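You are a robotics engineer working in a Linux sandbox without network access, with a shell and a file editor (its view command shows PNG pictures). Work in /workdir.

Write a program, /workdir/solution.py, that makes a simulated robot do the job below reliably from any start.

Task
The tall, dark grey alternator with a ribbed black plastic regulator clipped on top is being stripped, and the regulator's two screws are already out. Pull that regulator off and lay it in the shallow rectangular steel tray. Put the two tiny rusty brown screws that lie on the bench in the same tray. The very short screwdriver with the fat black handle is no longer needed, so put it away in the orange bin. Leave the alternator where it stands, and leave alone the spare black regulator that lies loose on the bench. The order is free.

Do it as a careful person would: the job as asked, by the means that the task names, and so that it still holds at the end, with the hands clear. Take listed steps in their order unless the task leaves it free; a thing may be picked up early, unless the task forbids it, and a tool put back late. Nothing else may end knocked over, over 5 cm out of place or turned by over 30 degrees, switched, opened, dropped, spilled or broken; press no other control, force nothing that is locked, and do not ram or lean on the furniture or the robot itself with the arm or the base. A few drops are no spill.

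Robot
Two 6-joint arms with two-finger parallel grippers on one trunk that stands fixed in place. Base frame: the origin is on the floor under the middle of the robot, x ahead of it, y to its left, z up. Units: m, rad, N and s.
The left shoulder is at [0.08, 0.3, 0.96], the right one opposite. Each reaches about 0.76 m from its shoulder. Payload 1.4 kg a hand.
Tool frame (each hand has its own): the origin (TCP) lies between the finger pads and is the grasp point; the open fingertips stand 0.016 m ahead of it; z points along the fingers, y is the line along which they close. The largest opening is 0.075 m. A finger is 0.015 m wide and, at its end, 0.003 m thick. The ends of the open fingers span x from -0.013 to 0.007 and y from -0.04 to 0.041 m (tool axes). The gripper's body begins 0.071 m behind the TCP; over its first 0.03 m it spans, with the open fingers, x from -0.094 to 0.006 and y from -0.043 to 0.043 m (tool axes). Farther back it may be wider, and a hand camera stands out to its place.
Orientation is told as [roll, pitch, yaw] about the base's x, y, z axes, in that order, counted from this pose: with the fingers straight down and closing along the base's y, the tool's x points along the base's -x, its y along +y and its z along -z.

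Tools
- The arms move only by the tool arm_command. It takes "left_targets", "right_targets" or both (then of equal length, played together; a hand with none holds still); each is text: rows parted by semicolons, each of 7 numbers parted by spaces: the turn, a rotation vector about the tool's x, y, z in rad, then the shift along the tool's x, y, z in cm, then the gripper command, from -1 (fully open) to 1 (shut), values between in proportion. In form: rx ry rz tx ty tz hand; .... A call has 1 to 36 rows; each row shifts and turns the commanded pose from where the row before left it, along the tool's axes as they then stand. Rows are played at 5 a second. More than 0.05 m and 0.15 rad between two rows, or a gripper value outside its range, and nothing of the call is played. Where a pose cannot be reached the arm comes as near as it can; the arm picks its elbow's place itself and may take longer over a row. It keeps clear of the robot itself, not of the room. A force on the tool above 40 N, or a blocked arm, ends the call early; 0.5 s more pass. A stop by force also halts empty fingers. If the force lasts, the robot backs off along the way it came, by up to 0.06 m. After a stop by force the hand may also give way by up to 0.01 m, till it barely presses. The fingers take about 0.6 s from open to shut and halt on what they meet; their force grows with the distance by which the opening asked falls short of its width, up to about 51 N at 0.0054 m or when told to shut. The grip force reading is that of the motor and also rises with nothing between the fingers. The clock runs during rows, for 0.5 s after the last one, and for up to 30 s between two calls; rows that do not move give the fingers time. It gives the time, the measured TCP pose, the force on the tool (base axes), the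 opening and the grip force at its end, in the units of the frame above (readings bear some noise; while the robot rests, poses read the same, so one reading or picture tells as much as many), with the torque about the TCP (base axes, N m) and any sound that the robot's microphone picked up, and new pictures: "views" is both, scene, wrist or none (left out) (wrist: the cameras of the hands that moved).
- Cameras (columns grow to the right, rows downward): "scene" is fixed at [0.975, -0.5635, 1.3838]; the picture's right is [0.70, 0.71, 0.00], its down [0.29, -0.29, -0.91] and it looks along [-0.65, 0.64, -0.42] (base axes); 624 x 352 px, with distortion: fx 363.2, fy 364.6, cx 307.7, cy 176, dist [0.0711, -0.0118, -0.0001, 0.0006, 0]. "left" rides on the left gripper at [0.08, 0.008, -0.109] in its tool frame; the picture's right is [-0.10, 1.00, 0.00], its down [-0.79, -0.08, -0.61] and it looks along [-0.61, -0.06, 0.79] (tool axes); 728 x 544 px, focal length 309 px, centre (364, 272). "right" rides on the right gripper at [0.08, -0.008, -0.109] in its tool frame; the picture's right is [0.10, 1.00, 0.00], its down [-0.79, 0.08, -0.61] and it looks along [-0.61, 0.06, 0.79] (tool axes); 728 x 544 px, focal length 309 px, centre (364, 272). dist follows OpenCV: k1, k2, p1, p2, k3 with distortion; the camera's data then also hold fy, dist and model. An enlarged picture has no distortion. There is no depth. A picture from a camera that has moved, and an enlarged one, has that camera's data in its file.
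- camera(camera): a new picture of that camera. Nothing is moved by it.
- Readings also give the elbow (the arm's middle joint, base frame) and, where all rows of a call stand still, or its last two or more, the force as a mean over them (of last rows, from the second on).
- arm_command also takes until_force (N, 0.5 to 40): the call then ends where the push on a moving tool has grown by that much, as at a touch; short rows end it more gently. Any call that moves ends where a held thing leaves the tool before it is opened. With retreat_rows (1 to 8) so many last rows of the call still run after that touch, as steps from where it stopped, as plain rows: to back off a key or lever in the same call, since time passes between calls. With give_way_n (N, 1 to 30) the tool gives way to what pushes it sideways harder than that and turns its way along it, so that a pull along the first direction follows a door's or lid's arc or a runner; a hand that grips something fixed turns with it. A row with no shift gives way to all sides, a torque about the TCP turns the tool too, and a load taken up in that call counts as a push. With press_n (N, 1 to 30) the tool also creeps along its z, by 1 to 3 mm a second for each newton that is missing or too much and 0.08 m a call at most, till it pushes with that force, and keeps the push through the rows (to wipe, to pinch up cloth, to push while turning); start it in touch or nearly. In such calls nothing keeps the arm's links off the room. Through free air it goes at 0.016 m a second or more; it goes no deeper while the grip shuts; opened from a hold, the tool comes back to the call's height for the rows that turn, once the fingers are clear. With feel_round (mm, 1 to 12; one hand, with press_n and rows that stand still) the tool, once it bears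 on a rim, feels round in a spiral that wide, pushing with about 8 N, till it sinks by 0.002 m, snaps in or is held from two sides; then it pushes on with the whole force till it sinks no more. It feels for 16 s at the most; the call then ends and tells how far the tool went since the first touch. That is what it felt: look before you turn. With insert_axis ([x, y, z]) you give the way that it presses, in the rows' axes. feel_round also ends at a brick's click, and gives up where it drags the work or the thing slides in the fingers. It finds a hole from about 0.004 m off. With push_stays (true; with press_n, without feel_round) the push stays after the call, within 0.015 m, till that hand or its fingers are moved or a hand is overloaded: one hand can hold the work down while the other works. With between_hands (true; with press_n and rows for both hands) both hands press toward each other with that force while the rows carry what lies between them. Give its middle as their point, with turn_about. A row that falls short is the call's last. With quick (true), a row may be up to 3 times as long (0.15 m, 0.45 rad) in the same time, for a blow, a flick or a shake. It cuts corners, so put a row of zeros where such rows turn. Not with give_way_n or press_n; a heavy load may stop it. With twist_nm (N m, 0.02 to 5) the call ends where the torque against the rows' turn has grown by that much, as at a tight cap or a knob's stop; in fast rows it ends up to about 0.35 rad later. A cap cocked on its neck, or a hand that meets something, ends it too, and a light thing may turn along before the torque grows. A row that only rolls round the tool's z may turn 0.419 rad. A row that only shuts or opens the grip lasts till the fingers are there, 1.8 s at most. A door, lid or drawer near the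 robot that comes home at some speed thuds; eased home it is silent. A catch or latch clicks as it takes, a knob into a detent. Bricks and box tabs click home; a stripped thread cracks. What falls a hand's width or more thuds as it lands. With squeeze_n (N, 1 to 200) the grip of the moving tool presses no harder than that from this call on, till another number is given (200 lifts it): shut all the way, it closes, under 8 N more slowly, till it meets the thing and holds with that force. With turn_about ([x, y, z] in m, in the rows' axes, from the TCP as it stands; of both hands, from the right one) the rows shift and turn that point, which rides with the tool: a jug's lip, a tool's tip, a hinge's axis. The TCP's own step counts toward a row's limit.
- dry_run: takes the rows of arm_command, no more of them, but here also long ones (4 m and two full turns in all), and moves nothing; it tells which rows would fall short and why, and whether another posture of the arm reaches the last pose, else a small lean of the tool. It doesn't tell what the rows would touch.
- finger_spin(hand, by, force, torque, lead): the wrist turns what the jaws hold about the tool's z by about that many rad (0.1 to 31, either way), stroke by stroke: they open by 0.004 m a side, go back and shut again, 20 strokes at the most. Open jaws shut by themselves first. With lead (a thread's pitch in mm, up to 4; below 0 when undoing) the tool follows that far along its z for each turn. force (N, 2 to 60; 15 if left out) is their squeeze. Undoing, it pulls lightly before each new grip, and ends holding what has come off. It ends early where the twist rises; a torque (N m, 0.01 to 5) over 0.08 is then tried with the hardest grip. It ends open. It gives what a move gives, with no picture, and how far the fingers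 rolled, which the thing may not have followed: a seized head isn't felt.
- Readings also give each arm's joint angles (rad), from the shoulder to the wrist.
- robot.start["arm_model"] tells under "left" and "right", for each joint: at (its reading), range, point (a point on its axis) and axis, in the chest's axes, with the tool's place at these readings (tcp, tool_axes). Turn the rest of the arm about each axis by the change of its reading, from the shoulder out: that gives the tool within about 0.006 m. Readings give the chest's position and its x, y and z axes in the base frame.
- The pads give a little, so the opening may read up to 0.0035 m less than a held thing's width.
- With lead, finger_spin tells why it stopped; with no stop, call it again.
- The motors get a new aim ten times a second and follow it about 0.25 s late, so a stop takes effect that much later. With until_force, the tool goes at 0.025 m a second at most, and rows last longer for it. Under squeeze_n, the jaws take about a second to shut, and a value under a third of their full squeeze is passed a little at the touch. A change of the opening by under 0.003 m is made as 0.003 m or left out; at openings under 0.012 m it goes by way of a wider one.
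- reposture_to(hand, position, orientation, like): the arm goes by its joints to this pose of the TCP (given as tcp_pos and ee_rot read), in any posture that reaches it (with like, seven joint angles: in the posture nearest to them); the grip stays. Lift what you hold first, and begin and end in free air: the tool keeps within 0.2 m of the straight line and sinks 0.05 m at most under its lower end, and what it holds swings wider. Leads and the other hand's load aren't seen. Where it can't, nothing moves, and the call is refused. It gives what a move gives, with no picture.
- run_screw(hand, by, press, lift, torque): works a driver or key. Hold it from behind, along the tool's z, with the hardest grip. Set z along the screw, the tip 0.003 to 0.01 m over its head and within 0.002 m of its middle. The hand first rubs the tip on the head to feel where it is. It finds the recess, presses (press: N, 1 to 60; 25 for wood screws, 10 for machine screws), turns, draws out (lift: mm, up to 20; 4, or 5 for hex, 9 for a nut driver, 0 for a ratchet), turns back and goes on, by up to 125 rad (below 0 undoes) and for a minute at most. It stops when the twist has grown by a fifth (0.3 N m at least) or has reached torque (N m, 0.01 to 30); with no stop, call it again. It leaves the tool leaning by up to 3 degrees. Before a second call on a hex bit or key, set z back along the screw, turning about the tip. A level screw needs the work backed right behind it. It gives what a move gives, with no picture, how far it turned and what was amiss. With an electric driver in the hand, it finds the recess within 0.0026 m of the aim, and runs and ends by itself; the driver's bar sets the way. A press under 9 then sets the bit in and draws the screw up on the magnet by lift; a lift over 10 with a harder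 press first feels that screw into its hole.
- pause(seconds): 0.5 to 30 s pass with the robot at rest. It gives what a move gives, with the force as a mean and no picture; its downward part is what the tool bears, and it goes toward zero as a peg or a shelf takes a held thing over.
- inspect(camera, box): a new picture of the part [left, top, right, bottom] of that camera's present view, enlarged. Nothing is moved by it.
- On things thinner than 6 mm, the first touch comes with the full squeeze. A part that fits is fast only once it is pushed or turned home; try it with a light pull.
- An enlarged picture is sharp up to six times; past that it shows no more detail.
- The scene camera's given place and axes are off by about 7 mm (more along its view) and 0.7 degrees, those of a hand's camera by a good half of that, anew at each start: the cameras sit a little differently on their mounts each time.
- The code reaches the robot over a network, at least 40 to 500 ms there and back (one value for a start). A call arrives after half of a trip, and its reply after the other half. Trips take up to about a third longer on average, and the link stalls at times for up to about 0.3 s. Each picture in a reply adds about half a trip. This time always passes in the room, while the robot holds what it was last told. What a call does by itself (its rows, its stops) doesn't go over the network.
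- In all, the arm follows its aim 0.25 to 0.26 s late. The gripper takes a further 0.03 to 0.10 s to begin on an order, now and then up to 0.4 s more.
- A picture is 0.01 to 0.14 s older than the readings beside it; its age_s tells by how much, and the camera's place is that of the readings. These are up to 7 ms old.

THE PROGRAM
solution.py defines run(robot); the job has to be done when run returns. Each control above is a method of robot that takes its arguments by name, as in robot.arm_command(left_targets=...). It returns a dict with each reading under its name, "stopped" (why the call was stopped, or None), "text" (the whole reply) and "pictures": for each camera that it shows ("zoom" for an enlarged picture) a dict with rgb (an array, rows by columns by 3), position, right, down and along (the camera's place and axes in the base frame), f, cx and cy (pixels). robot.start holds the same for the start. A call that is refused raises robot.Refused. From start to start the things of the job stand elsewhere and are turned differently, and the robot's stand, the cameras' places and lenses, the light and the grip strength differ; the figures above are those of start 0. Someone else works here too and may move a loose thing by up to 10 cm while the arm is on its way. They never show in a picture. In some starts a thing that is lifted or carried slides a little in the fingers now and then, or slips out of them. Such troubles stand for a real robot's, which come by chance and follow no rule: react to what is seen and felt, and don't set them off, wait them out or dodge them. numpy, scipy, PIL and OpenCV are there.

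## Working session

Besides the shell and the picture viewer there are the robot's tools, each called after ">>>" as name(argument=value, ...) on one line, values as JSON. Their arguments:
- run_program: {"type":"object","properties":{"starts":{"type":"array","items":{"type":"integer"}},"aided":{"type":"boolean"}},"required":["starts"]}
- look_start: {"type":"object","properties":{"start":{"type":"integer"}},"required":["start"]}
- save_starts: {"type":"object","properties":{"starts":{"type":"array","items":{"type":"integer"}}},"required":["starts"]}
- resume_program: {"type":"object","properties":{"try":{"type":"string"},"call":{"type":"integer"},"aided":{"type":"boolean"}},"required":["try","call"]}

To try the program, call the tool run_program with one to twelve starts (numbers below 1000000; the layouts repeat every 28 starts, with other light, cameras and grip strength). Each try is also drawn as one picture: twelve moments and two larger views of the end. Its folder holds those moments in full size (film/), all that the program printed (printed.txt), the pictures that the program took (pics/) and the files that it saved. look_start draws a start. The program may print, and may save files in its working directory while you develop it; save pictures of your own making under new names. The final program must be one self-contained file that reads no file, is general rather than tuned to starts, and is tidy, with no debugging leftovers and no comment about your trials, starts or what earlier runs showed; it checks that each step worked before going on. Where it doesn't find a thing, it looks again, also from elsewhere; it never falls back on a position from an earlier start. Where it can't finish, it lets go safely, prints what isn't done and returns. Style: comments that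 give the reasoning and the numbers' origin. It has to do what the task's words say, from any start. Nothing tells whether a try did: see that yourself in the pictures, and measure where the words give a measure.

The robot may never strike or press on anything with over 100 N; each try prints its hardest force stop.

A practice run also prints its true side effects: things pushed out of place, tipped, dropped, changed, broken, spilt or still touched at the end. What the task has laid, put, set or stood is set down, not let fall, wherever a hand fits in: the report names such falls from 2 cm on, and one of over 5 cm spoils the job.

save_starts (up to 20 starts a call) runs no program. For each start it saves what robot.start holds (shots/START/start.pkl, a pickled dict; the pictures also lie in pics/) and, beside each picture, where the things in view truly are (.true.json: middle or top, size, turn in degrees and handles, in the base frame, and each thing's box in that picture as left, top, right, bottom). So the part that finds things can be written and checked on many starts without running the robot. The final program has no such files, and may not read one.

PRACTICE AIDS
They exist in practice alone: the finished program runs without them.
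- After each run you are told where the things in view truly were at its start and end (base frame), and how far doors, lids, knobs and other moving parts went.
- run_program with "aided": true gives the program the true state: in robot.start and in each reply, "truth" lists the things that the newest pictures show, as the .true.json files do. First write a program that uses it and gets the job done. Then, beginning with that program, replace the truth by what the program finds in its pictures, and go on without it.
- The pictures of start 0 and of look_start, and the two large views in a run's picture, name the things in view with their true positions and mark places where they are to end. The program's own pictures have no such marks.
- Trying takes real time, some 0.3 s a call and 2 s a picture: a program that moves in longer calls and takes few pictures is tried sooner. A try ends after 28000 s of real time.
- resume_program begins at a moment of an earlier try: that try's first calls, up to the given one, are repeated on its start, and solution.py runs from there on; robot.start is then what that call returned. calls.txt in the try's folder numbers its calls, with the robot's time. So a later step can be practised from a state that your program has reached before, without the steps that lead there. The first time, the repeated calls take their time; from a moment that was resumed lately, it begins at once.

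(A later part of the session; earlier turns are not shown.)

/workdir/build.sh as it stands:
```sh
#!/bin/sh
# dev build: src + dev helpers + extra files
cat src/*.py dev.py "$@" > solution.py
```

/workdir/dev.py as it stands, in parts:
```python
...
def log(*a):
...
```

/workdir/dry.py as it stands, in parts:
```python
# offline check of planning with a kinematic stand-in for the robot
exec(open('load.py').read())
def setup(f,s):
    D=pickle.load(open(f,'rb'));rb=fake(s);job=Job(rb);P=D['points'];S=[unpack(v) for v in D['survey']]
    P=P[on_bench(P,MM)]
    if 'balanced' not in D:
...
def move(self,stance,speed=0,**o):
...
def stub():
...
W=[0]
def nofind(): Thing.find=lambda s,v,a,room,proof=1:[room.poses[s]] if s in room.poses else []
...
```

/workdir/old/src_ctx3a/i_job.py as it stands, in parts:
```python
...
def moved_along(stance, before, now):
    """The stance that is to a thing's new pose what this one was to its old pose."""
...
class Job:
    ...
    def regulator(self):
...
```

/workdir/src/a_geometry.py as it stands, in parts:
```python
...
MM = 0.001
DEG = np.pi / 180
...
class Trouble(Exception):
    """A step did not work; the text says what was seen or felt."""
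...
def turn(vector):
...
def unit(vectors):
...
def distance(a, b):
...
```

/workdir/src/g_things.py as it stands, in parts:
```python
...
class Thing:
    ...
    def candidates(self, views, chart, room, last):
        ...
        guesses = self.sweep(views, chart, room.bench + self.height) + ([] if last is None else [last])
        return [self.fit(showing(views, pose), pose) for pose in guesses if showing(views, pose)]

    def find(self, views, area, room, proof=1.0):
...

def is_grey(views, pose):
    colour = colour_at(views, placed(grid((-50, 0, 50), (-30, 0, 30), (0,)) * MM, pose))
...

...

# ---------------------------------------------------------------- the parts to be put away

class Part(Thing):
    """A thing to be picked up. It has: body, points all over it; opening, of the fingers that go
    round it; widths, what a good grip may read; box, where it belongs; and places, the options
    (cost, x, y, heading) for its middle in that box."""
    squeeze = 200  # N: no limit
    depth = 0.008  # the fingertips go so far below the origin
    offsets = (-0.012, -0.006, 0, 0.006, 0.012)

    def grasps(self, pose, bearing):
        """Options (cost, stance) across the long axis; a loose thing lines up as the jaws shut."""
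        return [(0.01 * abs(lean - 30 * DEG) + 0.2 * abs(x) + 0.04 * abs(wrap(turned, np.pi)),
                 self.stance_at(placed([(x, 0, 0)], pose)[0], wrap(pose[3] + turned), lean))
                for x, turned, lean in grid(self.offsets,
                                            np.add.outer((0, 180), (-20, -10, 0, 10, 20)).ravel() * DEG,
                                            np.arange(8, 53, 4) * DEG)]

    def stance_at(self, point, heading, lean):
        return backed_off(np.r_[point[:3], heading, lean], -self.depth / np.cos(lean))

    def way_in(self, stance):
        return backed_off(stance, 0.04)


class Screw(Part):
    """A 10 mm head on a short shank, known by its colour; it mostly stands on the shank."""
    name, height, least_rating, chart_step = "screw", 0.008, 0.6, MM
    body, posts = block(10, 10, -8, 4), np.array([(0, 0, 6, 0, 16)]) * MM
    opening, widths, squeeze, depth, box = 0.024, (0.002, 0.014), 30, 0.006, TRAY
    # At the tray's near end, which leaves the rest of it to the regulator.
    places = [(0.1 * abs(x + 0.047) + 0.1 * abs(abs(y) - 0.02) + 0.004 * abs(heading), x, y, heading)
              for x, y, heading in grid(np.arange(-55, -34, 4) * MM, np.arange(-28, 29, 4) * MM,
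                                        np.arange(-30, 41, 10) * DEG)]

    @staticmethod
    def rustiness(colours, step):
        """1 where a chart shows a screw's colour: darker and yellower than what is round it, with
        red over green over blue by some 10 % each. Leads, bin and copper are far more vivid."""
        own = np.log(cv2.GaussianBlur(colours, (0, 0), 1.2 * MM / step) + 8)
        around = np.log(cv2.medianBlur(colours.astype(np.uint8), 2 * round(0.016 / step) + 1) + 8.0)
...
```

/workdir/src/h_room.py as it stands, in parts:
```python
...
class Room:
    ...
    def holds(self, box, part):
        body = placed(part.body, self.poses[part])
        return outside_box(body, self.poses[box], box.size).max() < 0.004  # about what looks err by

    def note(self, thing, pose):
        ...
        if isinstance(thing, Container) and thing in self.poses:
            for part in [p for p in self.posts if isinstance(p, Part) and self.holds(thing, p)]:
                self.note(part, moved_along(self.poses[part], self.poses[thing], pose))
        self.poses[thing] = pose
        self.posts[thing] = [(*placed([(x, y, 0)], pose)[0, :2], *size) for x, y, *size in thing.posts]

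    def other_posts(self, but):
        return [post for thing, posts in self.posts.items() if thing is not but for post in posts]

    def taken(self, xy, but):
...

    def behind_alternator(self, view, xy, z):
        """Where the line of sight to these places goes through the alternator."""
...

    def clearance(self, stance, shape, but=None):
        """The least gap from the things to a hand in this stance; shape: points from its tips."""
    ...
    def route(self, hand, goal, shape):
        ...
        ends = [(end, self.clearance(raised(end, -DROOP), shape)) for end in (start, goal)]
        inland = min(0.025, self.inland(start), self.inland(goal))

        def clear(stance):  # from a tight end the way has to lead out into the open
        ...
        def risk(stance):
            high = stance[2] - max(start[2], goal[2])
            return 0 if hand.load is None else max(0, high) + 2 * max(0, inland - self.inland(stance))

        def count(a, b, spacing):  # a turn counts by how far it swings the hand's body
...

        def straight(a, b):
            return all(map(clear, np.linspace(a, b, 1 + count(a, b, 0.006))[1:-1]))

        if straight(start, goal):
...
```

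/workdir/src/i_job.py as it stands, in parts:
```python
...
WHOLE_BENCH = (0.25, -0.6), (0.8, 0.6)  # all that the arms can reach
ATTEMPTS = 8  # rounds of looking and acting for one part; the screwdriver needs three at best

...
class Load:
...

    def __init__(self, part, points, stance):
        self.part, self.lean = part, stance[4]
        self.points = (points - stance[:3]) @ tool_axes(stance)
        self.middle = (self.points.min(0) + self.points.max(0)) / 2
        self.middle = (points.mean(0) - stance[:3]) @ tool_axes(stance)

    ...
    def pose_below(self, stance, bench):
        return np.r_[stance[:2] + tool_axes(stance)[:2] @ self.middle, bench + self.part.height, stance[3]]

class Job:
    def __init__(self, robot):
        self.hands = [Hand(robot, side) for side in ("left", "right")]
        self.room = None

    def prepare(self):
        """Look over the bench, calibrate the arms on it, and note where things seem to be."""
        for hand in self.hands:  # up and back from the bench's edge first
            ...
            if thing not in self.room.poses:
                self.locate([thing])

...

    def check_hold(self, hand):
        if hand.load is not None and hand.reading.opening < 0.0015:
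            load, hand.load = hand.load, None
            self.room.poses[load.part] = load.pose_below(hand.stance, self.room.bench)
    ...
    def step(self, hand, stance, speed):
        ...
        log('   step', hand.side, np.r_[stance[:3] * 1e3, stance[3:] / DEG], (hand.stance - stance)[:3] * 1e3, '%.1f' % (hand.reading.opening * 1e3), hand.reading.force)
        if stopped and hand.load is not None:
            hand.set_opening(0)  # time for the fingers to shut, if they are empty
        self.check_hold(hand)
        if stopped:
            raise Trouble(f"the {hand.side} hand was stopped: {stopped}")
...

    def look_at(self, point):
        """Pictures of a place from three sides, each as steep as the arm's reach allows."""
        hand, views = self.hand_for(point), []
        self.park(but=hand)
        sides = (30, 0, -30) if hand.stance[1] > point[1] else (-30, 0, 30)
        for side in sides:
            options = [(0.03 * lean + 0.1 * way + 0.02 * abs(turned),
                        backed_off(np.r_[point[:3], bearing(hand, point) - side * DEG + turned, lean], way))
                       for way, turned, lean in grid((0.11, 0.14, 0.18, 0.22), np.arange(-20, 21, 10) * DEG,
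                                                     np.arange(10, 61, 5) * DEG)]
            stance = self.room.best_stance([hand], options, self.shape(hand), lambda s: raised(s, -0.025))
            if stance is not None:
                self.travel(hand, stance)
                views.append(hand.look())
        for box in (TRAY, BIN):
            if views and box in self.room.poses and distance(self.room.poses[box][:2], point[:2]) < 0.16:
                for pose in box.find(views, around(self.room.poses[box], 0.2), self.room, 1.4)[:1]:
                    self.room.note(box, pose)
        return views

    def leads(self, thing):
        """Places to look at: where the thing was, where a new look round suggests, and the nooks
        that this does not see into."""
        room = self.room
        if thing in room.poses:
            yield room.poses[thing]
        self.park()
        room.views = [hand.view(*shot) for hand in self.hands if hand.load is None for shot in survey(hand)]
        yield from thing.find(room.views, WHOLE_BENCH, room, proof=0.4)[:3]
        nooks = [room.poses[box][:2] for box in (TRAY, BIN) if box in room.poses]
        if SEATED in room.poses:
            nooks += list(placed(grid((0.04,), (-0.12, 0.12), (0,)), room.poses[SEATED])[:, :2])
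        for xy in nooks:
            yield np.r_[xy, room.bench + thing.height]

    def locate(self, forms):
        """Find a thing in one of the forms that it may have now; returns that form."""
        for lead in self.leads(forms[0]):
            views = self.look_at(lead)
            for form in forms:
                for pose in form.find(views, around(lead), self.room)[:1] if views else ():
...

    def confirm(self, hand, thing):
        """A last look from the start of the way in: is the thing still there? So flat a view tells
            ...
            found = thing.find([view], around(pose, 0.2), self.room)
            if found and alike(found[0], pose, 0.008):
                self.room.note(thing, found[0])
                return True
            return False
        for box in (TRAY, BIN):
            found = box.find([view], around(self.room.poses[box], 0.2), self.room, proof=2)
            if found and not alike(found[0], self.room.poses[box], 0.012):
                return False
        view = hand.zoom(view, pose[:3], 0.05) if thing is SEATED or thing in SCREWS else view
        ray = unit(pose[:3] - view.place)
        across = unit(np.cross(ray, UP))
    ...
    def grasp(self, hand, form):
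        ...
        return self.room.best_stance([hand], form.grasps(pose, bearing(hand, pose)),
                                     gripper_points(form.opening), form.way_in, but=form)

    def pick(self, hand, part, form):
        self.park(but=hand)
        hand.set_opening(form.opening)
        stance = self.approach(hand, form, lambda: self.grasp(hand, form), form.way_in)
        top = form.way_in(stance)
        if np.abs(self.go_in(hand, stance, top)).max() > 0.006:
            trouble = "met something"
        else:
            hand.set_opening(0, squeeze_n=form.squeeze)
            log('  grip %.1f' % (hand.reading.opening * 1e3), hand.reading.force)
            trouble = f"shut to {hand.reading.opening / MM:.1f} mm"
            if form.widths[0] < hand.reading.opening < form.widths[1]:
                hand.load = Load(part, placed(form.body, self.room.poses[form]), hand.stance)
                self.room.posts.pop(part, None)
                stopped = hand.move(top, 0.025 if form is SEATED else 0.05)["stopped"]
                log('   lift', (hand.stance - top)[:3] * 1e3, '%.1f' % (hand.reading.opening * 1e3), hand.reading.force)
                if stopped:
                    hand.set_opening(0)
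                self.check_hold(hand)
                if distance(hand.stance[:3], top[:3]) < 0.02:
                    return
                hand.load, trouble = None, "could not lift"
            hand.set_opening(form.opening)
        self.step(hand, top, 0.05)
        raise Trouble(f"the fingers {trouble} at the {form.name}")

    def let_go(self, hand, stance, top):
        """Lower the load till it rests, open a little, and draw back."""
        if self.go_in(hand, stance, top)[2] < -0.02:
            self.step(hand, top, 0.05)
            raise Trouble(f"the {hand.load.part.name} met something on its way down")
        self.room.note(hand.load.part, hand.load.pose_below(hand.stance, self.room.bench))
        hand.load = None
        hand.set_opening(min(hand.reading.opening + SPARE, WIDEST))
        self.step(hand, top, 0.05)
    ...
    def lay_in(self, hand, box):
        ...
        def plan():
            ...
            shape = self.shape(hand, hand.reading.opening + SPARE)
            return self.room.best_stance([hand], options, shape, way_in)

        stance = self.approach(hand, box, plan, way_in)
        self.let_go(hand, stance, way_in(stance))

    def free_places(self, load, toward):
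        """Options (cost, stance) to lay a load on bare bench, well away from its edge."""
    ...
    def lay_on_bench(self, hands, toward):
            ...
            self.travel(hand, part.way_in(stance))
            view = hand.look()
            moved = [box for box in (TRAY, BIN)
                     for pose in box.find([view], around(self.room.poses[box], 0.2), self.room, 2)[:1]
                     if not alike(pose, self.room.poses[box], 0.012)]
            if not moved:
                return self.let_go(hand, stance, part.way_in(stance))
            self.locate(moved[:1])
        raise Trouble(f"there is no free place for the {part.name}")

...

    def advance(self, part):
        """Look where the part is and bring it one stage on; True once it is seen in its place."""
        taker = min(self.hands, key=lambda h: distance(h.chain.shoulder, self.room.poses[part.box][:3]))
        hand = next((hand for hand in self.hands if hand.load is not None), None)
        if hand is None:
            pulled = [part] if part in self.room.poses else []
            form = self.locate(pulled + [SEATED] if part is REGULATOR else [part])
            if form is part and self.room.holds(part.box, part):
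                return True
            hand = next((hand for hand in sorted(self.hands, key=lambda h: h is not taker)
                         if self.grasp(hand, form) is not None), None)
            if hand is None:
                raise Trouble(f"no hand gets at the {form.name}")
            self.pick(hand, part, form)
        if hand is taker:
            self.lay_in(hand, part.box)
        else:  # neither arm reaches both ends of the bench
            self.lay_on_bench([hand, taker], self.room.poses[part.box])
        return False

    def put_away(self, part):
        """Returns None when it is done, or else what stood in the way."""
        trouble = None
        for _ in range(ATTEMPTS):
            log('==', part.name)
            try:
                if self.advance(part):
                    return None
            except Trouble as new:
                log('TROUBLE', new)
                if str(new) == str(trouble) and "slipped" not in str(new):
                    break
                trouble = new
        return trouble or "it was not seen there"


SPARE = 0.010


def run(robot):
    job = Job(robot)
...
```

View /workdir/v/a.png

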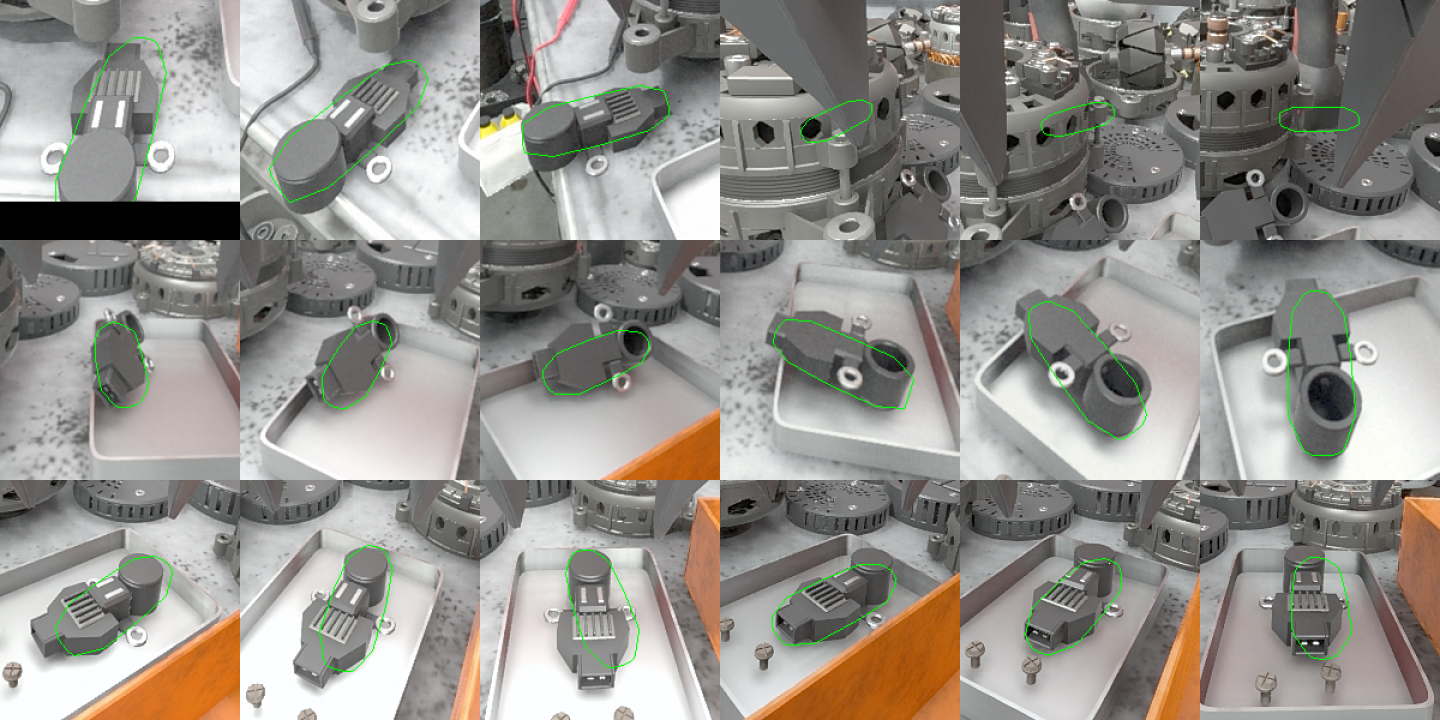

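```bash
cd /workdir && cp -r src old/src_ctx4a && python3 - <<'E'
def sub(f,a,b):
    s=open(f).read();assert s.count(a)==1,(f,a,s.count(a));open(f,'w').write(s.replace(a,b))
g='src/g_things.py';h='src/h_room.py';j='src/i_job.py'
s=open(g).read()
a=s.index('# ---------------------------------------------------------------- the parts to be put away')
head=s[:a]
head=head.replace('''        return [self.fit(showing(views, pose), pose) for pose in guesses if showing(views, pose)]
''','''        found = []
        for pose in guesses:
            best = showing([view for view in views if not room.hidden(view, pose)], pose)
            if best:
                pose, rating = self.fit(best, pose)
                found.append((pose, rating - self.doubt(pose, room)))
        return found

    def doubt(self, pose, room):
        """What speaks against this pose, as so much less rating."""
        return 0
''')
tail='''# ---------------------------------------------------------------- the parts to be put away

class Part(Thing):
    """A thing to be picked up. It has: body, points all over it; opening, of the fingers that go
    round it; widths, what a good grip may read; box, where it belongs; and places, the options
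    (cost, x, y, heading) for its middle in that box."""
    squeeze = 200  # N: no limit
    depth = 0.008  # the fingertips go so far below the origin
    lift_speed = 0.05

    def grasps(self, pose, bearing):
        """Options (cost, stance) across the long axis; a loose thing lines up as the jaws shut."""
        turns = np.add.outer((0, 180), (-20, -10, 0, 10, 20)).ravel() * DEG
        return [(0.01 * abs(lean - 30 * DEG) + 0.2 * abs(x) + 0.04 * abs(wrap(turned, np.pi)),
                 self.stance_at(placed([(x, 0, 0)], pose)[0], wrap(pose[3] + turned), lean))
                for x, turned, lean in grid(self.offsets, turns, np.arange(8, 53, 4) * DEG)]

    def stance_at(self, point, heading, lean):
        return backed_off(np.r_[point[:3], heading, lean], -self.depth / np.cos(lean))

    def way_in(self, stance):
        return backed_off(stance, 0.04)


class Screw(Part):
    """A 10 mm head on a short shank, known by its colour; it mostly stands on the shank."""
    name, height, least_rating, chart_step = "screw", 0.008, 0.6, MM
    body, posts = block(10, 10, -8, 4), np.array([(0, 0, 6, 0, 16)]) * MM
    opening, widths, squeeze, depth, box = 0.024, (0.002, 0.014), 30, 0.006, TRAY
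    # At the tray's near end, which leaves the rest of it to the regulator.
    places = [(0.1 * abs(x + 0.047) + 0.1 * abs(abs(y) - 0.02) + 0.004 * abs(heading), x, y, heading)
              for x, y, heading in grid(np.arange(-55, -34, 4) * MM, np.arange(-28, 29, 4) * MM,
                                        np.arange(-30, 41, 10) * DEG)]

    @staticmethod
    def rustiness(colours, step):
        """1 where a chart shows a screw's colour: darker and yellower than what is round it, with
        red over green over blue by some 10 % each. Leads, bin and copper are far more vivid."""
        own = np.log(cv2.GaussianBlur(colours, (0, 0), 1.2 * MM / step) + 8)
        around = np.log(cv2.medianBlur(colours.astype(np.uint8), 2 * round(0.016 / step) + 1) + 8.0)
        red, yellow = own[..., 0] - own[..., 1], own[..., 1] - own[..., 2]
        cues = [(around - own).mean(2) / 0.25, (yellow - around[..., 1] + around[..., 2]) / 0.035,
                red / 0.03, (0.24 - red) / 0.06, (0.22 - yellow) / 0.06,
                (0.45 - np.ptp(around, axis=2)) / 0.1]
        return np.clip(cues, 0, 1).prod(0)

    def candidates(self, views, chart, room, last):
        """Screw-sized rusty spots, but for those on the other things."""
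        z = room.bench + self.height
        colours, seen = chart.colours(views, z)
        for colour, shown in zip(colours, seen):  # the black fingers are no background
            colour[~shown] = np.median(colour[shown], 0) if shown.any() else 0
        rust = sum(self.rustiness(colour, chart.step) * shown for colour, shown in zip(colours, seen))
        rust = (rust / np.maximum(seen.sum(0), min(len(views), 4))).astype(np.float32)
        ring = np.array(arc(0, 0, 0, 13, 0, 345)) * MM
        rating = cv2.GaussianBlur(rust, (0, 0), 2.5 * MM / chart.step)
        rating -= 2 * chart.correlate(rust, ring, 1 / len(ring))
        return [(np.r_[chart.xy[i, j], z, 0], rating[i, j]) for i, j in chart.peaks(rating, 10, 0.006)
                if not room.taken(chart.xy[i, j], but=[self])]

    def grasps(self, pose, bearing):
        return [(0.004 * abs(turned) + 0.006 * lean, self.stance_at(pose, bearing + turned, lean))
                for turned, lean in grid(np.arange(-90, 91, 10), np.arange(15, 46, 5)) * DEG]


class Lump(Part):
    """Known as a long black lump on a pale ground; x runs along it, either way round."""
    height = 0.016

    def __init__(self, *sections):
        """Rounded cross-sections of one half, out to its end: x, half the width, half the height."""
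        angles = np.arange(0, 360, 22.5) * DEG
        ring = np.c_[np.cos(angles), np.sin(angles)]
        ring = np.sign(ring) * np.abs(ring) ** 0.85  # a little squarer than a circle
        self.corners = np.array([(end * x, *(point * size)) for x, *size in sections
                                 for end in (-1, 1) for point in ring]) * MM
        length, width = np.ptp(self.corners[:, :2], axis=0) / MM
        self.inside = grid(np.linspace(-0.4, 0.4, 14) * length, (-10, -5, 0, 5, 10), (0,)) * MM
        self.around = Outline([np.array(rim(length + 26, width + 24, 24)) * MM], 3 * MM).points

    def sweep(self, views, chart, z):
        # Inside the lump all views see black, but for one that may have something in its way;
        # on each side of it some view sees the pale ground.
        colours, seen = chart.colours(views, z)
        light = np.sort(np.log(colours.max(3) + 25) * seen, axis=0)[::-1]
        lightest = np.where(seen.any(0), light[0], np.log(125))
        usual = np.where(seen.sum(0) > 2, light[1 % len(views)], lightest)
        patterns = [(usual, self.inside)] + [(lightest, side) for side in np.array_split(self.around, 4)]

        def rate(yaw):
            within, *sides = (chart.correlate(image, placed(points, [0, 0, 0, yaw]), 1 / len(points))
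                              for image, points in patterns)
            return np.min(sides, 0) - within

        return chart.best_poses(rate, np.arange(0, self.period, 8 * DEG), z, 10)

    def contrast(self, views, pose, width):
        """At points all round the silhouette: 1 where it is far darker inside than outside."""
        steps = []
        for view in views:
            hull = cv2.convexHull(view.pixels(placed(self.corners, pose)).astype(np.float32))[:, 0]
            hull = np.r_[hull, hull[:1]]
            run = np.r_[0, np.cumsum(np.linalg.norm(np.diff(hull, axis=0), axis=1))]
            loop = np.stack([np.interp(np.arange(60) / 60 * run[-1], run, c) for c in hull.T], 1)
            outward = unit(np.roll(loop, -1, 0) - np.roll(loop, 1, 0)) @ [[0, -1], [1, 0]]
            gaps = width * view.focal / distance(view.place, pose[:3]) * np.array([0.3, 0.65, 1])
            out, inner = (np.log(sample(view.grey, loop + s * gaps[:, None, None] * outward) + 25)
                          for s in (1, -1))
            steps += list(np.tanh(2 * (out - inner)).mean(0)[sample(view.clear, loop) > 0.5])
        return np.pad(steps, (0, max(0, 45 - len(steps))))  # a glimpse does not count in full

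    def fit(self, views, pose):
        for width in self.blurs:
            pose, rating = climb(
                lambda poses: np.array([self.contrast(views, p, width).mean() for p in poses]),
                pose, [width / 2, width / 2, 0, width / 0.08], 2)
        return pose, rating


class Screwdriver(Lump):
    """Known by its handle, whose middle is the origin; the thin blade may be at either end."""
    name, least_rating, blurs = "screwdriver", 0.45, (6 * MM, 3 * MM)
    body = np.r_[block(62, 26, -16, 16), block(118, 4, -2, 2)]
    posts = np.array([(x, 0, 14 if abs(x) < 30 else 9, 0, 34) for x in range(-54, 55, 12)]) * MM
    opening, widths, offsets, box = 0.042, (0.021, 0.034), np.arange(-12, 13, 6) * MM, BIN
    places = [(0.02 * abs(x + 0.015), x, 0, 0) for x in np.arange(-20, 21, 4) * MM]

    def fit(self, views, pose):
        # From some sides it is hidden, or stands against other black things.
        views = sorted(views, key=lambda v: -self.contrast([v], pose, 8 * MM).mean())[:2]
        pose, rating = super().fit(views, pose)
        # Other black things fill a part of this outline; only the handle has no weak stretch.
        weakest = max(np.sort(self.contrast([v], pose, 6 * MM))[:20].mean() for v in views)
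        return pose, min(rating, weakest + 0.1)


class Regulator(EdgedThing, Part):
    """The regulator, right way up on the bench or in the tray. The origin is on its body's top,
    where that is widest; x points to its round cap, which goes over the alternator's shaft."""
    name, height, height_step, period, least_rating = "regulator", 0.018, 1.5 * MM, 2 * np.pi, 0.27
    posts = np.array([(x, 0, 20, 0, 30) for x in (-8, 15, 40)]) * MM
    opening, widths, offsets, depth, box = 0.058, (0.036, 0.046), (0.002,), 0.010, TRAY
    places = [(0.1 * abs(x - 0.018) + 0.1 * abs(y) + 0.01 * abs(heading), x, y, heading)
              for x, y, heading in grid(np.arange(-22, 27, 4) * MM, np.arange(-12, 13, 6) * MM,
                                        np.arange(-10, 21, 10) * DEG)]

    def __init__(self, pitch=0):
        axes = turn([0, -pitch, 0])
        self.outline = Outline([np.array(line) @ axes.T * MM for line in [
            mirrored([(14, 12, 0), (14, 19.3, 0), (0, 21, 0), (-15.3, 11.8, 0), (-15.3, 9.3, 0),
                      (-28, 9.3, 0)]),  # body and socket
            mirrored([(-28, 9.3, 0), (-28, 9.3, -10.5)]),  # the socket's mouth
            mirrored([(11.5, 12, 0.9), (-6.5, 12, 0.9)]),  # the ribbed plate
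            arc(44.5, 0, 11.8, 14, 0, 360),  # the cap, and then two metal strips
            *[[(18, y, 6.8), (30, y, 6.8)] for y in (-6.6, -3.8, 3.8, 6.6)]]], 1.5 * MM)
        ears = block(10, 62, -16, -12) + (0.009, 0, 0)
        self.body = (np.r_[block(86, 28, -16, 0), ears] + (0.015, 0, 0)) @ axes.T

    def has_colour(self, views, pose):
        return is_black(views, placed(grid((-20, -10, 44), (-5, 5), (0,)) * MM, pose))

    def doubt(self, pose, room):
        """What lay here in the first pictures already is the spare one."""
        views = showing(room.first_views, pose)
        return 1 if views and self.fit(views, pose)[1] > 0.6 * self.least_rating else 0


class MountedRegulator(Regulator):
    """The regulator on the alternator. It is sought at that height, where the spare cannot match."""
    name, height, least_rating, lift_speed = "regulator on the alternator", 0.141, 0.2, 0.025
    posts, doubt = (), Thing.doubt

    def has_colour(self, views, pose):
        """The alternator's body, under the cap, is about as dark."""
        under = placed(grid((14, 44, 74), (-30, 0, 30), (-100, -70, -40)) * MM, pose)
        return super().has_colour(views, pose) and is_black(views, under)

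    def grasps(self, pose, bearing):
        """By the body's two sides, as upright as the arm's reach allows."""
        return [(0.01 * lean, np.r_[placed([(0.008, 0, -0.010)], pose)[0], wrap(pose[3] + flip), lean])
                for flip, lean in grid((0, 180), np.arange(36, 72, 2)) * DEG]

    def way_in(self, stance):
        """Straight up: the shaft stands 20 mm deep in the cap, and the arm may sag by as much."""
        return raised(stance, 0.048)


class TumbledRegulator(Lump):
    """The regulator after a fall, whichever way up. It is held near one end, clear of its ears."""
    name, least_rating, blurs = "fallen regulator", 0.3, (9 * MM, 6 * MM)
    body, posts = block(86, 44, -13, 13), np.array([(x, 0, 20, 0, 32) for x in (-24, 0, 24)]) * MM
    opening, widths, offsets = 0.066, (0.015, 0.064), (-0.02, 0.02)

    def doubt(self, pose, room):
        """It is neither one of the other things nor what lay here in the first pictures."""
        views = showing(room.first_views, pose)
        if not views or room.taken(pose[:2], but=[self, REGULATOR]):
            return 1
        return max(0, self.contrast(views, pose, 6 * MM).mean())


class Alternator(Thing):
    """Its pose is that of the regulator on it."""
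    # Its foot, its body with the rectifier, the shaft or cap, and the lug that stands out.
    posts = np.array([(44.5, 0, 55, 0, 30), (44.5, 0, 76, 30, 148), (44.5, 0, 30, 30, 156),
                      (-39, -38.5, 13, 42, 62), (-24, -31, 15, 42, 62)]) * MM


ALTERNATOR, SCREWS = Alternator(), (Screw(), Screw())
SCREWDRIVER = Screwdriver((25, 13, 15), (33, 7, 8))
# The regulator's forms. If it slips during the pull, its cap comes to lie on top of the shaft.
SEATED, CROOKED = MountedRegulator(), MountedRegulator(pitch=12 * DEG)
REGULATOR, TUMBLED = Regulator(), TumbledRegulator((0, 18, 12), (28, 17, 12), (42, 9, 8))
'''
head=head.replace('''def is_grey(views, pose):''','''def is_black(views, points):
    colour = colour_at(views, points)
    return colour.max() < 130 and np.ptp(colour) < 30


def is_grey(views, pose):''')
open(g,'w').write(head+tail)

sub(h,'''        body = placed(part.body, self.poses[part])
        return outside_box(body, self.poses[box], box.size).max() < 0.004  # about what looks err by
''','''        """A thing that leans on the rim is not in; a tenth of its model may seem to, by error."""
        body = placed(part.body, self.poses[part])
        return np.percentile(outside_box(body, self.poses[box], box.size), 90) < 0
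''')
sub(h,'''            for part in [p for p in self.posts if isinstance(p, Part) and self.holds(thing, p)]:
                self.note(part, moved_along(self.poses[part], self.poses[thing], pose))
''','''            for part in [p for p in self.posts if isinstance(p, Part) and self.holds(thing, p)]:
                self.note(part, moved_along(self.poses[part], self.poses[thing], pose))
        if thing is SEATED:
            self.note(ALTERNATOR, pose)
        if thing in (REGULATOR, TUMBLED):
            self.clear_away(thing)
''')
sub(h,'''    def other_posts(self, but):
        return [post for thing, posts in self.posts.items() if thing is not but for post in posts]
''','''    def clear_away(self, part):
        for form in (REGULATOR, TUMBLED) if part in (REGULATOR, TUMBLED) else (part,):
            self.posts.pop(form, None)

    def other_posts(self, but):
        return [post for thing, posts in self.posts.items() if thing not in but for post in posts]
''')
s=open(h).read();a=s.index('    def behind_alternator');b=s.index('    def clearance')
s=s[:a]+'''    def hidden(self, view, pose):
        """Does the line of sight to this place go through the alternator's body?"""
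        if ALTERNATOR not in self.posts:
            return False
        x, y, radius, bottom, top = self.posts[ALTERNATOR][1]
        line = np.linspace(pose[:3], view.place, 40) - (x, y, self.bench)
        return np.any((np.hypot(line[:, 0], line[:, 1]) < 0.8 * radius)
                      & (line[:, 2] > bottom) & (line[:, 2] < top - bottom))

'''+s[b:]
s=s.replace('but=None','but=()')
open(h,'w').write(s)

s=open(j).read()
s=s.replace('''        self.middle = (self.points.min(0) + self.points.max(0)) / 2
''','')
s=s.replace('''

SPARE = 0.010
''','')
s=s.replace('''ATTEMPTS = 8 ''','''SPARE = 0.010  # the fingers open by so much to let go
ATTEMPTS = 8 ''')
s=s.replace('''        self.room = None
''','''        self.room = None
        self.laid = set()  # the parts that were set down where they belong and not touched since
        self.mishaps = 0
''')
a=s.index('    def look_at(');b=s.index('    def confirm(')
s=s[:a]+'''    def look_at(self, point):
        """Pictures of a place from three sides, each as steep as the arm's reach allows. The hand
        stays short of the alternator's shaft: the back of the bench is full of tall things."""
        room, hand, views = self.room, self.hand_for(point), []
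        farthest = room.posts[ALTERNATOR][0][0] if ALTERNATOR in room.posts else room.front + 0.08
        self.park(but=hand)
        for side in np.array([30, 0, -30]) * DEG * np.sign(hand.stance[1] - point[1]):
            heading = bearing(hand, point) - side
            options = [(0.03 * lean + 0.1 * way + 0.02 * abs(turned),
                        backed_off(np.r_[point[:3], heading + turned, lean], way))
                       for way, turned, lean in grid((0.11, 0.14, 0.18, 0.22),
                                                     np.arange(-20, 21, 10) * DEG,
                                                     np.arange(10, 61, 5) * DEG)]
            options = [(cost, stance) for cost, stance in options if stance[0] < farthest]
            stance = room.best_stance([hand], options, self.shape(hand), lambda s: raised(s, -0.025))
            if stance is not None:
                self.travel(hand, stance)
                views.append(hand.look())
        for box in (TRAY, BIN):
            if views and box in room.poses and distance(room.poses[box][:2], point[:2]) < 0.16:
                for pose in box.find(views, around(room.poses[box], 0.2), room, proof=1.6)[:1]:
                    room.note(box, pose)
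        return views

    def spot(self, forms, lead):
        """Look at one place; returns the first of a thing's forms that is there, or None."""
        views = self.look_at(lead)
        for form in forms if views else ():
            for pose in form.find(views, around(lead), self.room)[:1]:
                self.room.note(form, pose)
                return form
        return None

    def leads(self, forms):
        """Places to look at: where the thing was, where a new look round suggests, and the nooks
        that this does not see into."""
        room = self.room
        yield from [room.poses[form] for form in forms if form in room.posts or form in room.poses][:1]
        self.park()
        room.views = [hand.view(*shot) for hand in self.hands if hand.load is None
                      for shot in survey(hand)]
        for form in forms:
            yield from form.find(room.views, WHOLE_BENCH, room, proof=0.5)[:2]
        nooks = [room.poses[box][:2] for box in (TRAY, BIN) if box in room.poses]
        if ALTERNATOR in room.poses:
            nooks += list(placed(grid((0.04,), (-0.12, 0.12), (0,)), room.poses[ALTERNATOR])[:, :2])
        for xy in nooks:
            yield np.r_[xy, room.bench + forms[0].height]

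    def locate(self, *forms):
        """Find a thing in one of the forms that it may have now; returns that form."""
        for lead in self.leads(forms):
            form = self.spot(forms, lead)
            if form:
                return form
        raise Trouble(f"the {forms[0].name} was not found")

    def locate_regulator(self):
        if REGULATOR not in self.room.poses:
            return self.locate(SEATED)
        fell_back = REGULATOR not in self.laid and self.spot([CROOKED], self.room.poses[SEATED])
        return fell_back or self.locate(REGULATOR, TUMBLED)

    def moved_box(self, view):
        """A container that this view plainly shows in a new place, or None."""
        for box in (TRAY, BIN):
            found = box.find([view], around(self.room.poses[box], 0.2), self.room, proof=2)
            if found and not alike(found[0], self.room.poses[box], 0.014):
                return box
        return None

'''+s[b:]
s=s.replace('for form in forms if form in room.posts or form in room.poses]','for form in forms if form in room.poses]')
s=s.replace('''            if found and alike(found[0], pose, 0.008):
                self.room.note(thing, found[0])
                return True
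            return False
        for box in (TRAY, BIN):
            found = box.find([view], around(self.room.poses[box], 0.2), self.room, proof=2)
            if found and not alike(found[0], self.room.poses[box], 0.012):
                return False
        view = hand.zoom(view, pose[:3], 0.05) if thing is SEATED or thing in SCREWS else view
''','''            return bool(found) and alike(found[0], pose, 0.008)
        if self.moved_box(view):
            return False
        if isinstance(thing, (Screw, MountedRegulator)):
            view = hand.zoom(view, pose[:3], 0.05)
''')
s=s.replace('self.locate([thing])','self.locate(thing)')
s=s.replace('''                                     gripper_points(form.opening), form.way_in, but=form)''','''                                     gripper_points(form.opening), form.way_in,
                                     but=[ALTERNATOR if isinstance(form, MountedRegulator) else form])''')
s=s.replace('''                self.room.posts.pop(part, None)
                stopped = hand.move(top, 0.025 if form is SEATED else 0.05)["stopped"]''','''                self.room.clear_away(part)
                self.laid.discard(part)
                stopped = hand.move(top, form.lift_speed)["stopped"]''')
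s=s.replace('''        self.let_go(hand, stance, way_in(stance))

    def free''','''        part = hand.load.part
        self.let_go(hand, stance, way_in(stance))
        self.laid.add(part)

    def free''')
s=s.replace('''            view = hand.look()
            moved = [box for box in (TRAY, BIN)
                     for pose in box.find([view], around(self.room.poses[box], 0.2), self.room, 2)[:1]
                     if not alike(pose, self.room.poses[box], 0.012)]
            if not moved:
                return self.let_go(hand, stance, part.way_in(stance))
            self.locate(moved[:1])
''','''            moved = self.moved_box(hand.look())
            if not moved:
                return self.let_go(hand, stance, part.way_in(stance))
            self.locate(moved)
''')
a=s.index('    def advance(')
s=s[:a]+'''    def advance(self, part):
        """Look where the part is and bring it one stage on; True once it is seen in its place."""
        room = self.room
        taker = min(self.hands, key=lambda h: distance(h.chain.shoulder, room.poses[part.box][:3]))
        hand = next((hand for hand in self.hands if hand.load is not None), None)
        if hand is None:
            form = self.locate_regulator() if part is REGULATOR else self.locate(part)
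            inside = room.holds(part.box, form)
            if inside and part in self.laid:
                return True
            hand = next((hand for hand in sorted(self.hands, key=lambda h: h is not taker)
                         if self.grasp(hand, form) is not None), None)
            if hand is None:
                if inside:  # it fell in, and where the fingers cannot set it right
                    return True
                raise Trouble(f"no hand gets at the {form.name}")
            self.pick(hand, part, form)
        if hand is taker:
            self.lay_in(hand, part.box)
        else:  # neither arm reaches both ends of the bench
            self.lay_on_bench([hand, taker], room.poses[part.box])
        return False

    def unload(self, hand):
        """Get rid of a load without letting it fall: on bare bench, or else on what is below."""
        try:
            self.lay_on_bench([hand], hand.stance)
        except Trouble:
            if hand.load is not None:
                top = hand.stance
                hand.move(np.r_[top[:2], self.room.bench, top[3:]], 0.025, until_force=15)
                self.release(hand, top)

    def put_away(self, part):
        """Returns None when it is done, or else what stood in the way."""
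        troubles = []
        for _ in range(ATTEMPTS):
            log('==', part.name)
            try:
                if self.advance(part):
                    return None
            except Trouble as trouble:
                log('TROUBLE', trouble)
                self.mishaps += 1
                troubles.append(str(trouble))
                if troubles.count(troubles[-1]) == (4 if "slipped" in troubles[-1] else 2):
                    break
        for hand in self.hands:
            if hand.load is not None:
                self.unload(hand)
        return troubles[-1] if troubles else "it was not seen there"


def run(robot):
    # The screws go first: they lie on the only free strip of the bench, where the screwdriver
    # changes hands and where a falling regulator would hit them.
    parts = (*SCREWS, SCREWDRIVER, REGULATOR)
    job, undone = Job(robot), dict.fromkeys(parts, "it was not begun")
    try:
        job.prepare()
        for _ in range(2):  # after a mishap all is looked over once more
            for part in parts:
                undone[part] = job.put_away(part)
            if not job.mishaps:
                break
        job.park()
    except (Trouble, robot.Refused) as trouble:
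        print(f"Stopped: {trouble}.")
    for part, reason in undone.items():
        if reason:
            print(f"Not done: the {part.name} into the {part.box.name}: {reason}.")
'''
s=s.replace('''        self.room.note(hand.load.part, hand.load.pose_below(hand.stance, self.room.bench))
        hand.load = None
        hand.set_opening(min''','''        self.release(hand, top)

    def release(self, hand, top):
        self.room.note(hand.load.part, hand.load.pose_below(hand.stance, self.room.bench))
        hand.load = None
        hand.set_opening(min''')
open(j,'w').write(s)
E
sed -i 's/    P=P\[on_bench(P,MM)\]/    P=P[on_bench(P,MM)]/' dry.py; python3 dry.py 3 | grep -v -e find -e '^   step' | cut -c1-130 | grep -v "room [1-9][0-9]\.[0-9]'" | head -40
```

```text
== screw
  stance right (array([521.6,   0.1, 877.1,  23.1,  25. ]), 'room 7.8')
  stance right (array([521.6,   0.1, 877.1,  23.1,  25. ]), 'room 7.8')
  grip 9.0 [-0.7 -0.3  0.7]
   lift [0. 0. 0.] 9.0 [-0.7 -0.3  0.7]
== screw
None
time 3.7
== screw
  grip 9.0 [-0.7 -0.3  0.7]
   lift [0. 0. 0.] 9.0 [-0.7 -0.3  0.7]
  stance right (array([562.6, -56.9, 881.5,  10.5,  30. ]), 'room 8.4')
== screw
None
time 7.1
== screwdriver
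  stance right None
  route 20 2
  grip 26.0 [ 0.3  0.2 -0.4]
   lift [0. 0. 0.] 26.0 [ 0.3  0.2 -0.4]
  route 153 3
== screwdriver
  route 49 2
  grip 26.0 [-0.7 -0.3  0.7]
   lift [0. 0. 0.] 26.0 [-0.7 -0.3  0.7]
  stance right (array([ 571.1, -200.7,  888.8,    0. ,   31. ]), 'room 1.4')
  route 66 2
== screwdriver
None
time 15.9
== regulator
  grip 40.0 [-0.7 -0.3  0.7]
   lift [0. 0. 0.] 40.0 [-0.7 -0.3  0.7]
  route 838 3
== regulator
None
time 10.1
```

```bash
cd /workdir && python3 - <<'E'
def sub(f,a,b):
    s=open(f).read();assert s.count(a)==1,(f,a,s.count(a));open(f,'w').write(s.replace(a,b))
j='src/i_job.py'
sub(j,'''    def __init__(self, part, points, stance):
        self.part, self.lean = part, stance[4]
        self.points = (points - stance[:3]) @ tool_axes(stance)
        self.middle = (points.mean(0) - stance[:3]) @ tool_axes(stance)
''','''    def __init__(self, part, body, pose, stance):
        self.part, self.turned, self.lean = part, pose[3] - stance[3], stance[4]
        self.points = (placed(body, pose) - stance[:3]) @ tool_axes(stance)
        self.origin, self.middle = (pose[:3] - stance[:3]) @ tool_axes(stance), self.points.mean(0)
''')
sub(j,'''        return np.r_[stance[:2] + tool_axes(stance)[:2] @ self.middle, bench + self.part.height, stance[3]]''','''        return np.r_[stance[:2] + tool_axes(stance)[:2] @ self.origin, bench + self.part.height,
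                     stance[3] + self.turned]''')
sub(j,'Load(part, placed(form.body, self.room.poses[form]), hand.stance)','Load(part, form.body, self.room.poses[form], hand.stance)')
sub(j,'''            return self.room.best_stance([hand], options, shape, way_in)
''','''            for short in (0, 0.005, 0.01):  # where the hand does not fit, it lets go just above
                stance = self.room.best_stance(
                    [hand], [(cost, raised(stance, short)) for cost, stance in options], shape, way_in)
                if stance is not None:
                    return stance
            return None
''')
E
cat > t12.py <<'E'
__name__='x'
exec(open('dry.py').read().replace("exec(open('load.py').read())","__name__='__main__';exec(open('load.py').read());__name__='x'"))
stub();find0=Thing.find
for s in map(int,sys.argv[1:]):
    Thing.find=find0;log=lambda *a:None
    job=setup(sorted(glob.glob(f'runs/01[34]_start{s}/data.pkl'))[-1],s);nofind();room=job.room
    for sc in SCREWS: room.clear_away(sc)
    W[0]=.026;hand=job.hands[0];job.pick(hand,SCREWDRIVER,SCREWDRIVER)
    rt=Room.route
    def route(self,hand,goal,shape):
        t=time.time();st=hand.stance;r=rt(self,hand,goal,shape)
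        if hand.load is not None:
            P=np.concatenate([np.linspace(a,b,2+int(distance(a[:3],b[:3])/.002)) for a,b in zip([st]+r[:-1],r)])
            inl=np.array([self.inland(p[:3]+tool_axes(p)@hand.load.middle) for p in P])
            print(s,hand.side,'t %.1f len %d min inland %.0f, mm under 5: %d, top %.0f'%(time.time()-t,2*len(P),inl.min()*1e3,2*(inl<.005).sum(),(P[:,2].max()-self.bench)*1e3))
            for p in [st]+r: print('    ',np.r_[p[:3]*1e3-[self.front*1e3,0,self.bench*1e3],p[3:]/DEG])
        return r
    Room.route=route
    job.advance(SCREWDRIVER);job.advance(SCREWDRIVER);Room.route=rt
E
python3 t12.py 2 3
```

```text
2 left t 0.6 len 334 min inland -14, mm under 5: 156, top 46
     [121.  230.5  43.3   0.   28. ]
     [ 14.1 108.2  44.5  -5.2  33.2]
     [ -8.8  54.9  44.9 -22.1  35.1]
     [ -9.5   2.7  45.2 -38.7  36.7]
     [  2.8 -44.7  45.5 -10.   38. ]
2 right t 0.3 len 246 min inland -4, mm under 5: 26, top 113
     [  2.9 -44.7  38.6 -10.   40. ]
     [  65.  -201.2  112.5   -2.3   21.2]
     [  85.8 -253.3  110.5    0.2   15. ]
3 left t 0.4 len 338 min inland -24, mm under 5: 150, top 46
     [121.9 284.8  43.3   0.   28. ]
     [ -2.7 116.4  45.3  -6.8  38.8]
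     [-17.9  28.2  46.1  -9.7  43.5]
     [  6.    7.7  46.2 -10.   44. ]
3 right t 0.1 len 242 min inland 4, mm under 5: 4, top 108
     [  3.8   8.1  40.4 -10.   36. ]
     [  62.7 -148.5  107.9   -2.5   32.2]
     [  82.3 -200.7  103.7    0.    31. ]
```

```bash
cd /workdir && cat > t13.py <<'E'
__name__='x'
exec(open('dry.py').read().replace("exec(open('load.py').read())","__name__='__main__';exec(open('load.py').read());__name__='x'"))
stub();find0=Thing.find
for s in map(int,sys.argv[1:]):
    Thing.find=find0;log=lambda *a:None
    job=setup(sorted(glob.glob(f'runs/01[34]_start{s}/data.pkl'))[-1],s);nofind();room=job.room
    for sc in SCREWS: room.clear_away(sc)
    W[0]=.026;hand=job.hands[0];job.pick(hand,SCREWDRIVER,SCREWDRIVER);sh=job.shape(hand);ax=room.posts[ALTERNATOR][0]
    print(s,'axis inland',(ax[0]-room.front)*1e3)
    for lean in (28,36,44,52,60):
        row=[]
        for hd in range(0,-106,-15):
            worst=99
            for y in ax[1]+np.arange(-.04,.09,.02):
                best=-99
                for x in np.arange(.05,-.04,-.003):
                    st=np.r_[room.front+x,y,room.bench+.045,hd*DEG,lean*DEG]
                    if room.clearance(raised(st,-DROOP),sh)>.009:
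                        if hand.motor_pose(st): best=room.inland(st[:3]+tool_axes(st)@hand.load.middle)*1e3
                        break
                worst=min(worst,best)
            row.append(worst)
        print(lean,np.round(row))
E
python3 t13.py 2 3
```

```text
2 axis inland 136.09053073549538
28 [-17. -17. -11. -13.  -9.  -2.   5.  -9.]
36 [-15. -18. -12.  -5.  -4.   1.   5.  -9.]
44 [-13. -16.  -9.  -2.   5.   3.   5.  -8.]
52 [-11. -14.  -7.  -0.  10.   9.   8.  -8.]
60 [-3. -6. -2.  5. 10. 12.  8. -8.]
3 axis inland 141.04314148443865
28 [-14. -17. -11.  -7.  -6.   1.  11. -99.]
36 [-15. -15.  -9.  -2.   2.   7.  11. -99.]
44 [-13. -13.  -6.   1.  11.   9.  11. -99.]
52 [-11. -11.  -4.   3.  13.  12.  11. -99.]
60 [ -3.  -6.   1.   8.  13.  18.  11. -99.]
```

```bash
cd /workdir && python3 - <<'E'
def sub(f,a,b):
    s=open(f).read();assert s.count(a)==1,(f,a,s.count(a));open(f,'w').write(s.replace(a,b))
h='src/h_room.py'
sub(h,'''        inland = min(0.025, self.inland(start), self.inland(goal))
''','')
sub(h,'''            high = stance[2] - max(start[2], goal[2])
            return 0 if hand.load is None else max(0, high) + 2 * max(0, inland - self.inland(stance))
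''','''            if hand.load is None:
                return 0
            inland = self.inland(stance[:3] + tool_axes(stance) @ hand.load.middle)
            return max(0, stance[2] - max(start[2], goal[2])) + 5 * max(0, 0.01 - inland)
''')
sub(h,'''        def straight(a, b):
            return all(map(clear, np.linspace(a, b, 1 + count(a, b, 0.006))[1:-1]))
''','''        def straight(a, b):
            return all(map(clear, np.linspace(a, b, 1 + count(a, b, 0.006))[1:-1]))
''')
E
python3 t12.py 2 3 0 4
```

```text
2 left t 16.3 len 330 min inland -3, mm under 5: 72, top 46
     [121.  230.5  43.3   0.   28. ]
     [ 14.1 108.2  44.5 -20.2  33.2]
     [   6.4   90.4   44.6 -110.8   33.8]
     [  5.1 -14.1  45.3 -69.   37. ]
     [  2.8 -44.7  45.5 -10.   38. ]
2 right t 0.3 len 246 min inland -4, mm under 5: 26, top 113
     [  2.9 -44.7  38.6 -10.   40. ]
     [  65.  -201.2  112.5   -2.3   21.2]
     [  85.8 -253.3  110.5    0.2   15. ]
3 left t 2.0 len 326 min inland -0, mm under 5: 50, top 46
     [121.9 284.8  43.3   0.   28. ]
     [ 12.2 152.1  44.9 -50.5  36.8]
     [  8.   38.4  45.9 -54.   42.5]
     [  6.    7.7  46.2 -10.   44. ]
3 right t 0.2 len 242 min inland 4, mm under 5: 4, top 108
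     [  3.8   8.1  40.4 -10.   36. ]
     [  62.7 -148.5  107.9   -2.5   32.2]
     [  82.3 -200.7  103.7    0.    31. ]
0 left t 4.0 len 328 min inland -1, mm under 5: 88, top 46
     [126.9 240.8  43.3  -1.1  28. ]
     [ 14.6 108.9  44.9 -36.   36.8]
     [  2.9   7.5  45.8 -83.8  41.9]
     [  5.5 -36.3  46.2 -10.   44. ]
0 right t 0.3 len 248 min inland 1, mm under 5: 12, top 113
     [  2.1 -35.7  38.6 -10.   40. ]
     [  60.8 -194.2  112.8   -2.9   25. ]
     [  80.4 -247.1  110.9   -0.5   20. ]
4 left t 9.0 len 338 min inland -3, mm under 5: 36, top 46
     [122.5 188.3  43.3  -1.1  28. ]
     [ 14.4  61.   44.5 -15.5  33.2]
     [   6.6   42.7   44.6 -105.5   33.8]
     [  8.5 -55.4  45.2 -75.1  36.7]
     [  2.2 -96.   45.5   0.   38. ]
4 right t 0.2 len 242 min inland 0, mm under 5: 14, top 113
     [ -0.9 -96.   41.9   0.   32. ]
     [  57.2 -240.   101.2   15.2   17.8]
     [  70.8 -273.9  112.8    0.2   14.5]
     [  81.1 -299.3  111.5    0.2   12. ]
```

```bash
cd /workdir && python3 - <<'E'
def sub(f,a,b):
    s=open(f).read();assert s.count(a)==1,(f,a,s.count(a));open(f,'w').write(s.replace(a,b))
h='src/h_room.py';j='src/i_job.py'
sub(h,'5 * max(0, 0.01 - inland)','2 * max(0, 0.01 - inland)')
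s=open(j).read();a=s.index('    def pick(');b=s.index('    def let_go(')
s=s[:a]+'''    def pick(self, hand, part, form):
        self.park(but=hand)
        hand.set_opening(form.opening)
        stance = self.approach(hand, form, lambda: self.grasp(hand, form), form.way_in)
        top = form.way_in(stance)
        if np.abs(self.go_in(hand, stance, top)).max() > 0.006:
            trouble = "met something"
        else:
            hand.set_opening(0, squeeze_n=form.squeeze)
            log('  grip %.1f' % (hand.reading.opening * 1e3), hand.reading.force)
            trouble = f"shut to {hand.reading.opening / MM:.1f} mm"
            if form.widths[0] < hand.reading.opening < form.widths[1]:
                hand.load = Load(part, form.body, self.room.poses[form], hand.stance)
                self.room.clear_away(part)
                self.laid.discard(part)
                if self.lift(hand, stance, top, form.lift_speed):
                    return
                hand.load, trouble = None, "could not lift"
            hand.set_opening(form.opening)
        self.step(hand, top, 0.05)
        raise Trouble(f"the fingers {trouble} at the {form.name}")

    def lift(self, hand, stance, top, speed):
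        """Straight up if there is room, as the way in may begin beyond the bench's edge."""
        path = np.linspace(stance, raised(stance, top[2] - stance[2]), 5)
        gaps = [self.room.clearance(point, self.shape(hand)) for point in path]
        if min(gaps) > min(gaps[0], 0.008) - MM and hand.reaches(path[-1]):
            top = path[-1]
        stopped = hand.move(top, speed)["stopped"]
        log('   lift', top is path[-1], (hand.stance - top)[:3] * 1e3, '%.1f' % (hand.reading.opening * 1e3), hand.reading.force)
        self.check_hold(hand, stopped)
        return distance(hand.stance[:3], top[:3]) < 0.022

'''+s[b:]
s=s.replace('''    def check_hold(self, hand):
        if hand.load is not None and hand.reading.opening < 0.0015:
''','''    def check_hold(self, hand, stopped):
        if hand.load is not None and stopped:
            hand.set_opening(0)  # time for the fingers to shut, if they are empty
        if hand.load is not None and hand.reading.opening < 0.0015:
''')
s=s.replace('''        if stopped and hand.load is not None:
            hand.set_opening(0)  # time for the fingers to shut, if they are empty
        self.check_hold(hand)
''','''        self.check_hold(hand, stopped)
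''')
s=s.replace('''        self.check_hold(hand)
        return miss''','''        self.check_hold(hand, stopped)
        return miss''').replace("top is path[-1], ","")
open(j,'w').write(s)
E
cat > lg.sh <<'E'
#!/bin/sh
# brief log: lg.sh RUN_startS
grep -e '==' -e TROUBLE -e STOPPED -e grip -e 'find screw' -e 'find regul' -e 'find fallen' runs/$1/log.txt | cut -c1-${2:-100}
E
chmod +x lg.sh; ./build.sh; python3 dry.py 4 | grep -c .
```

```text
135
```

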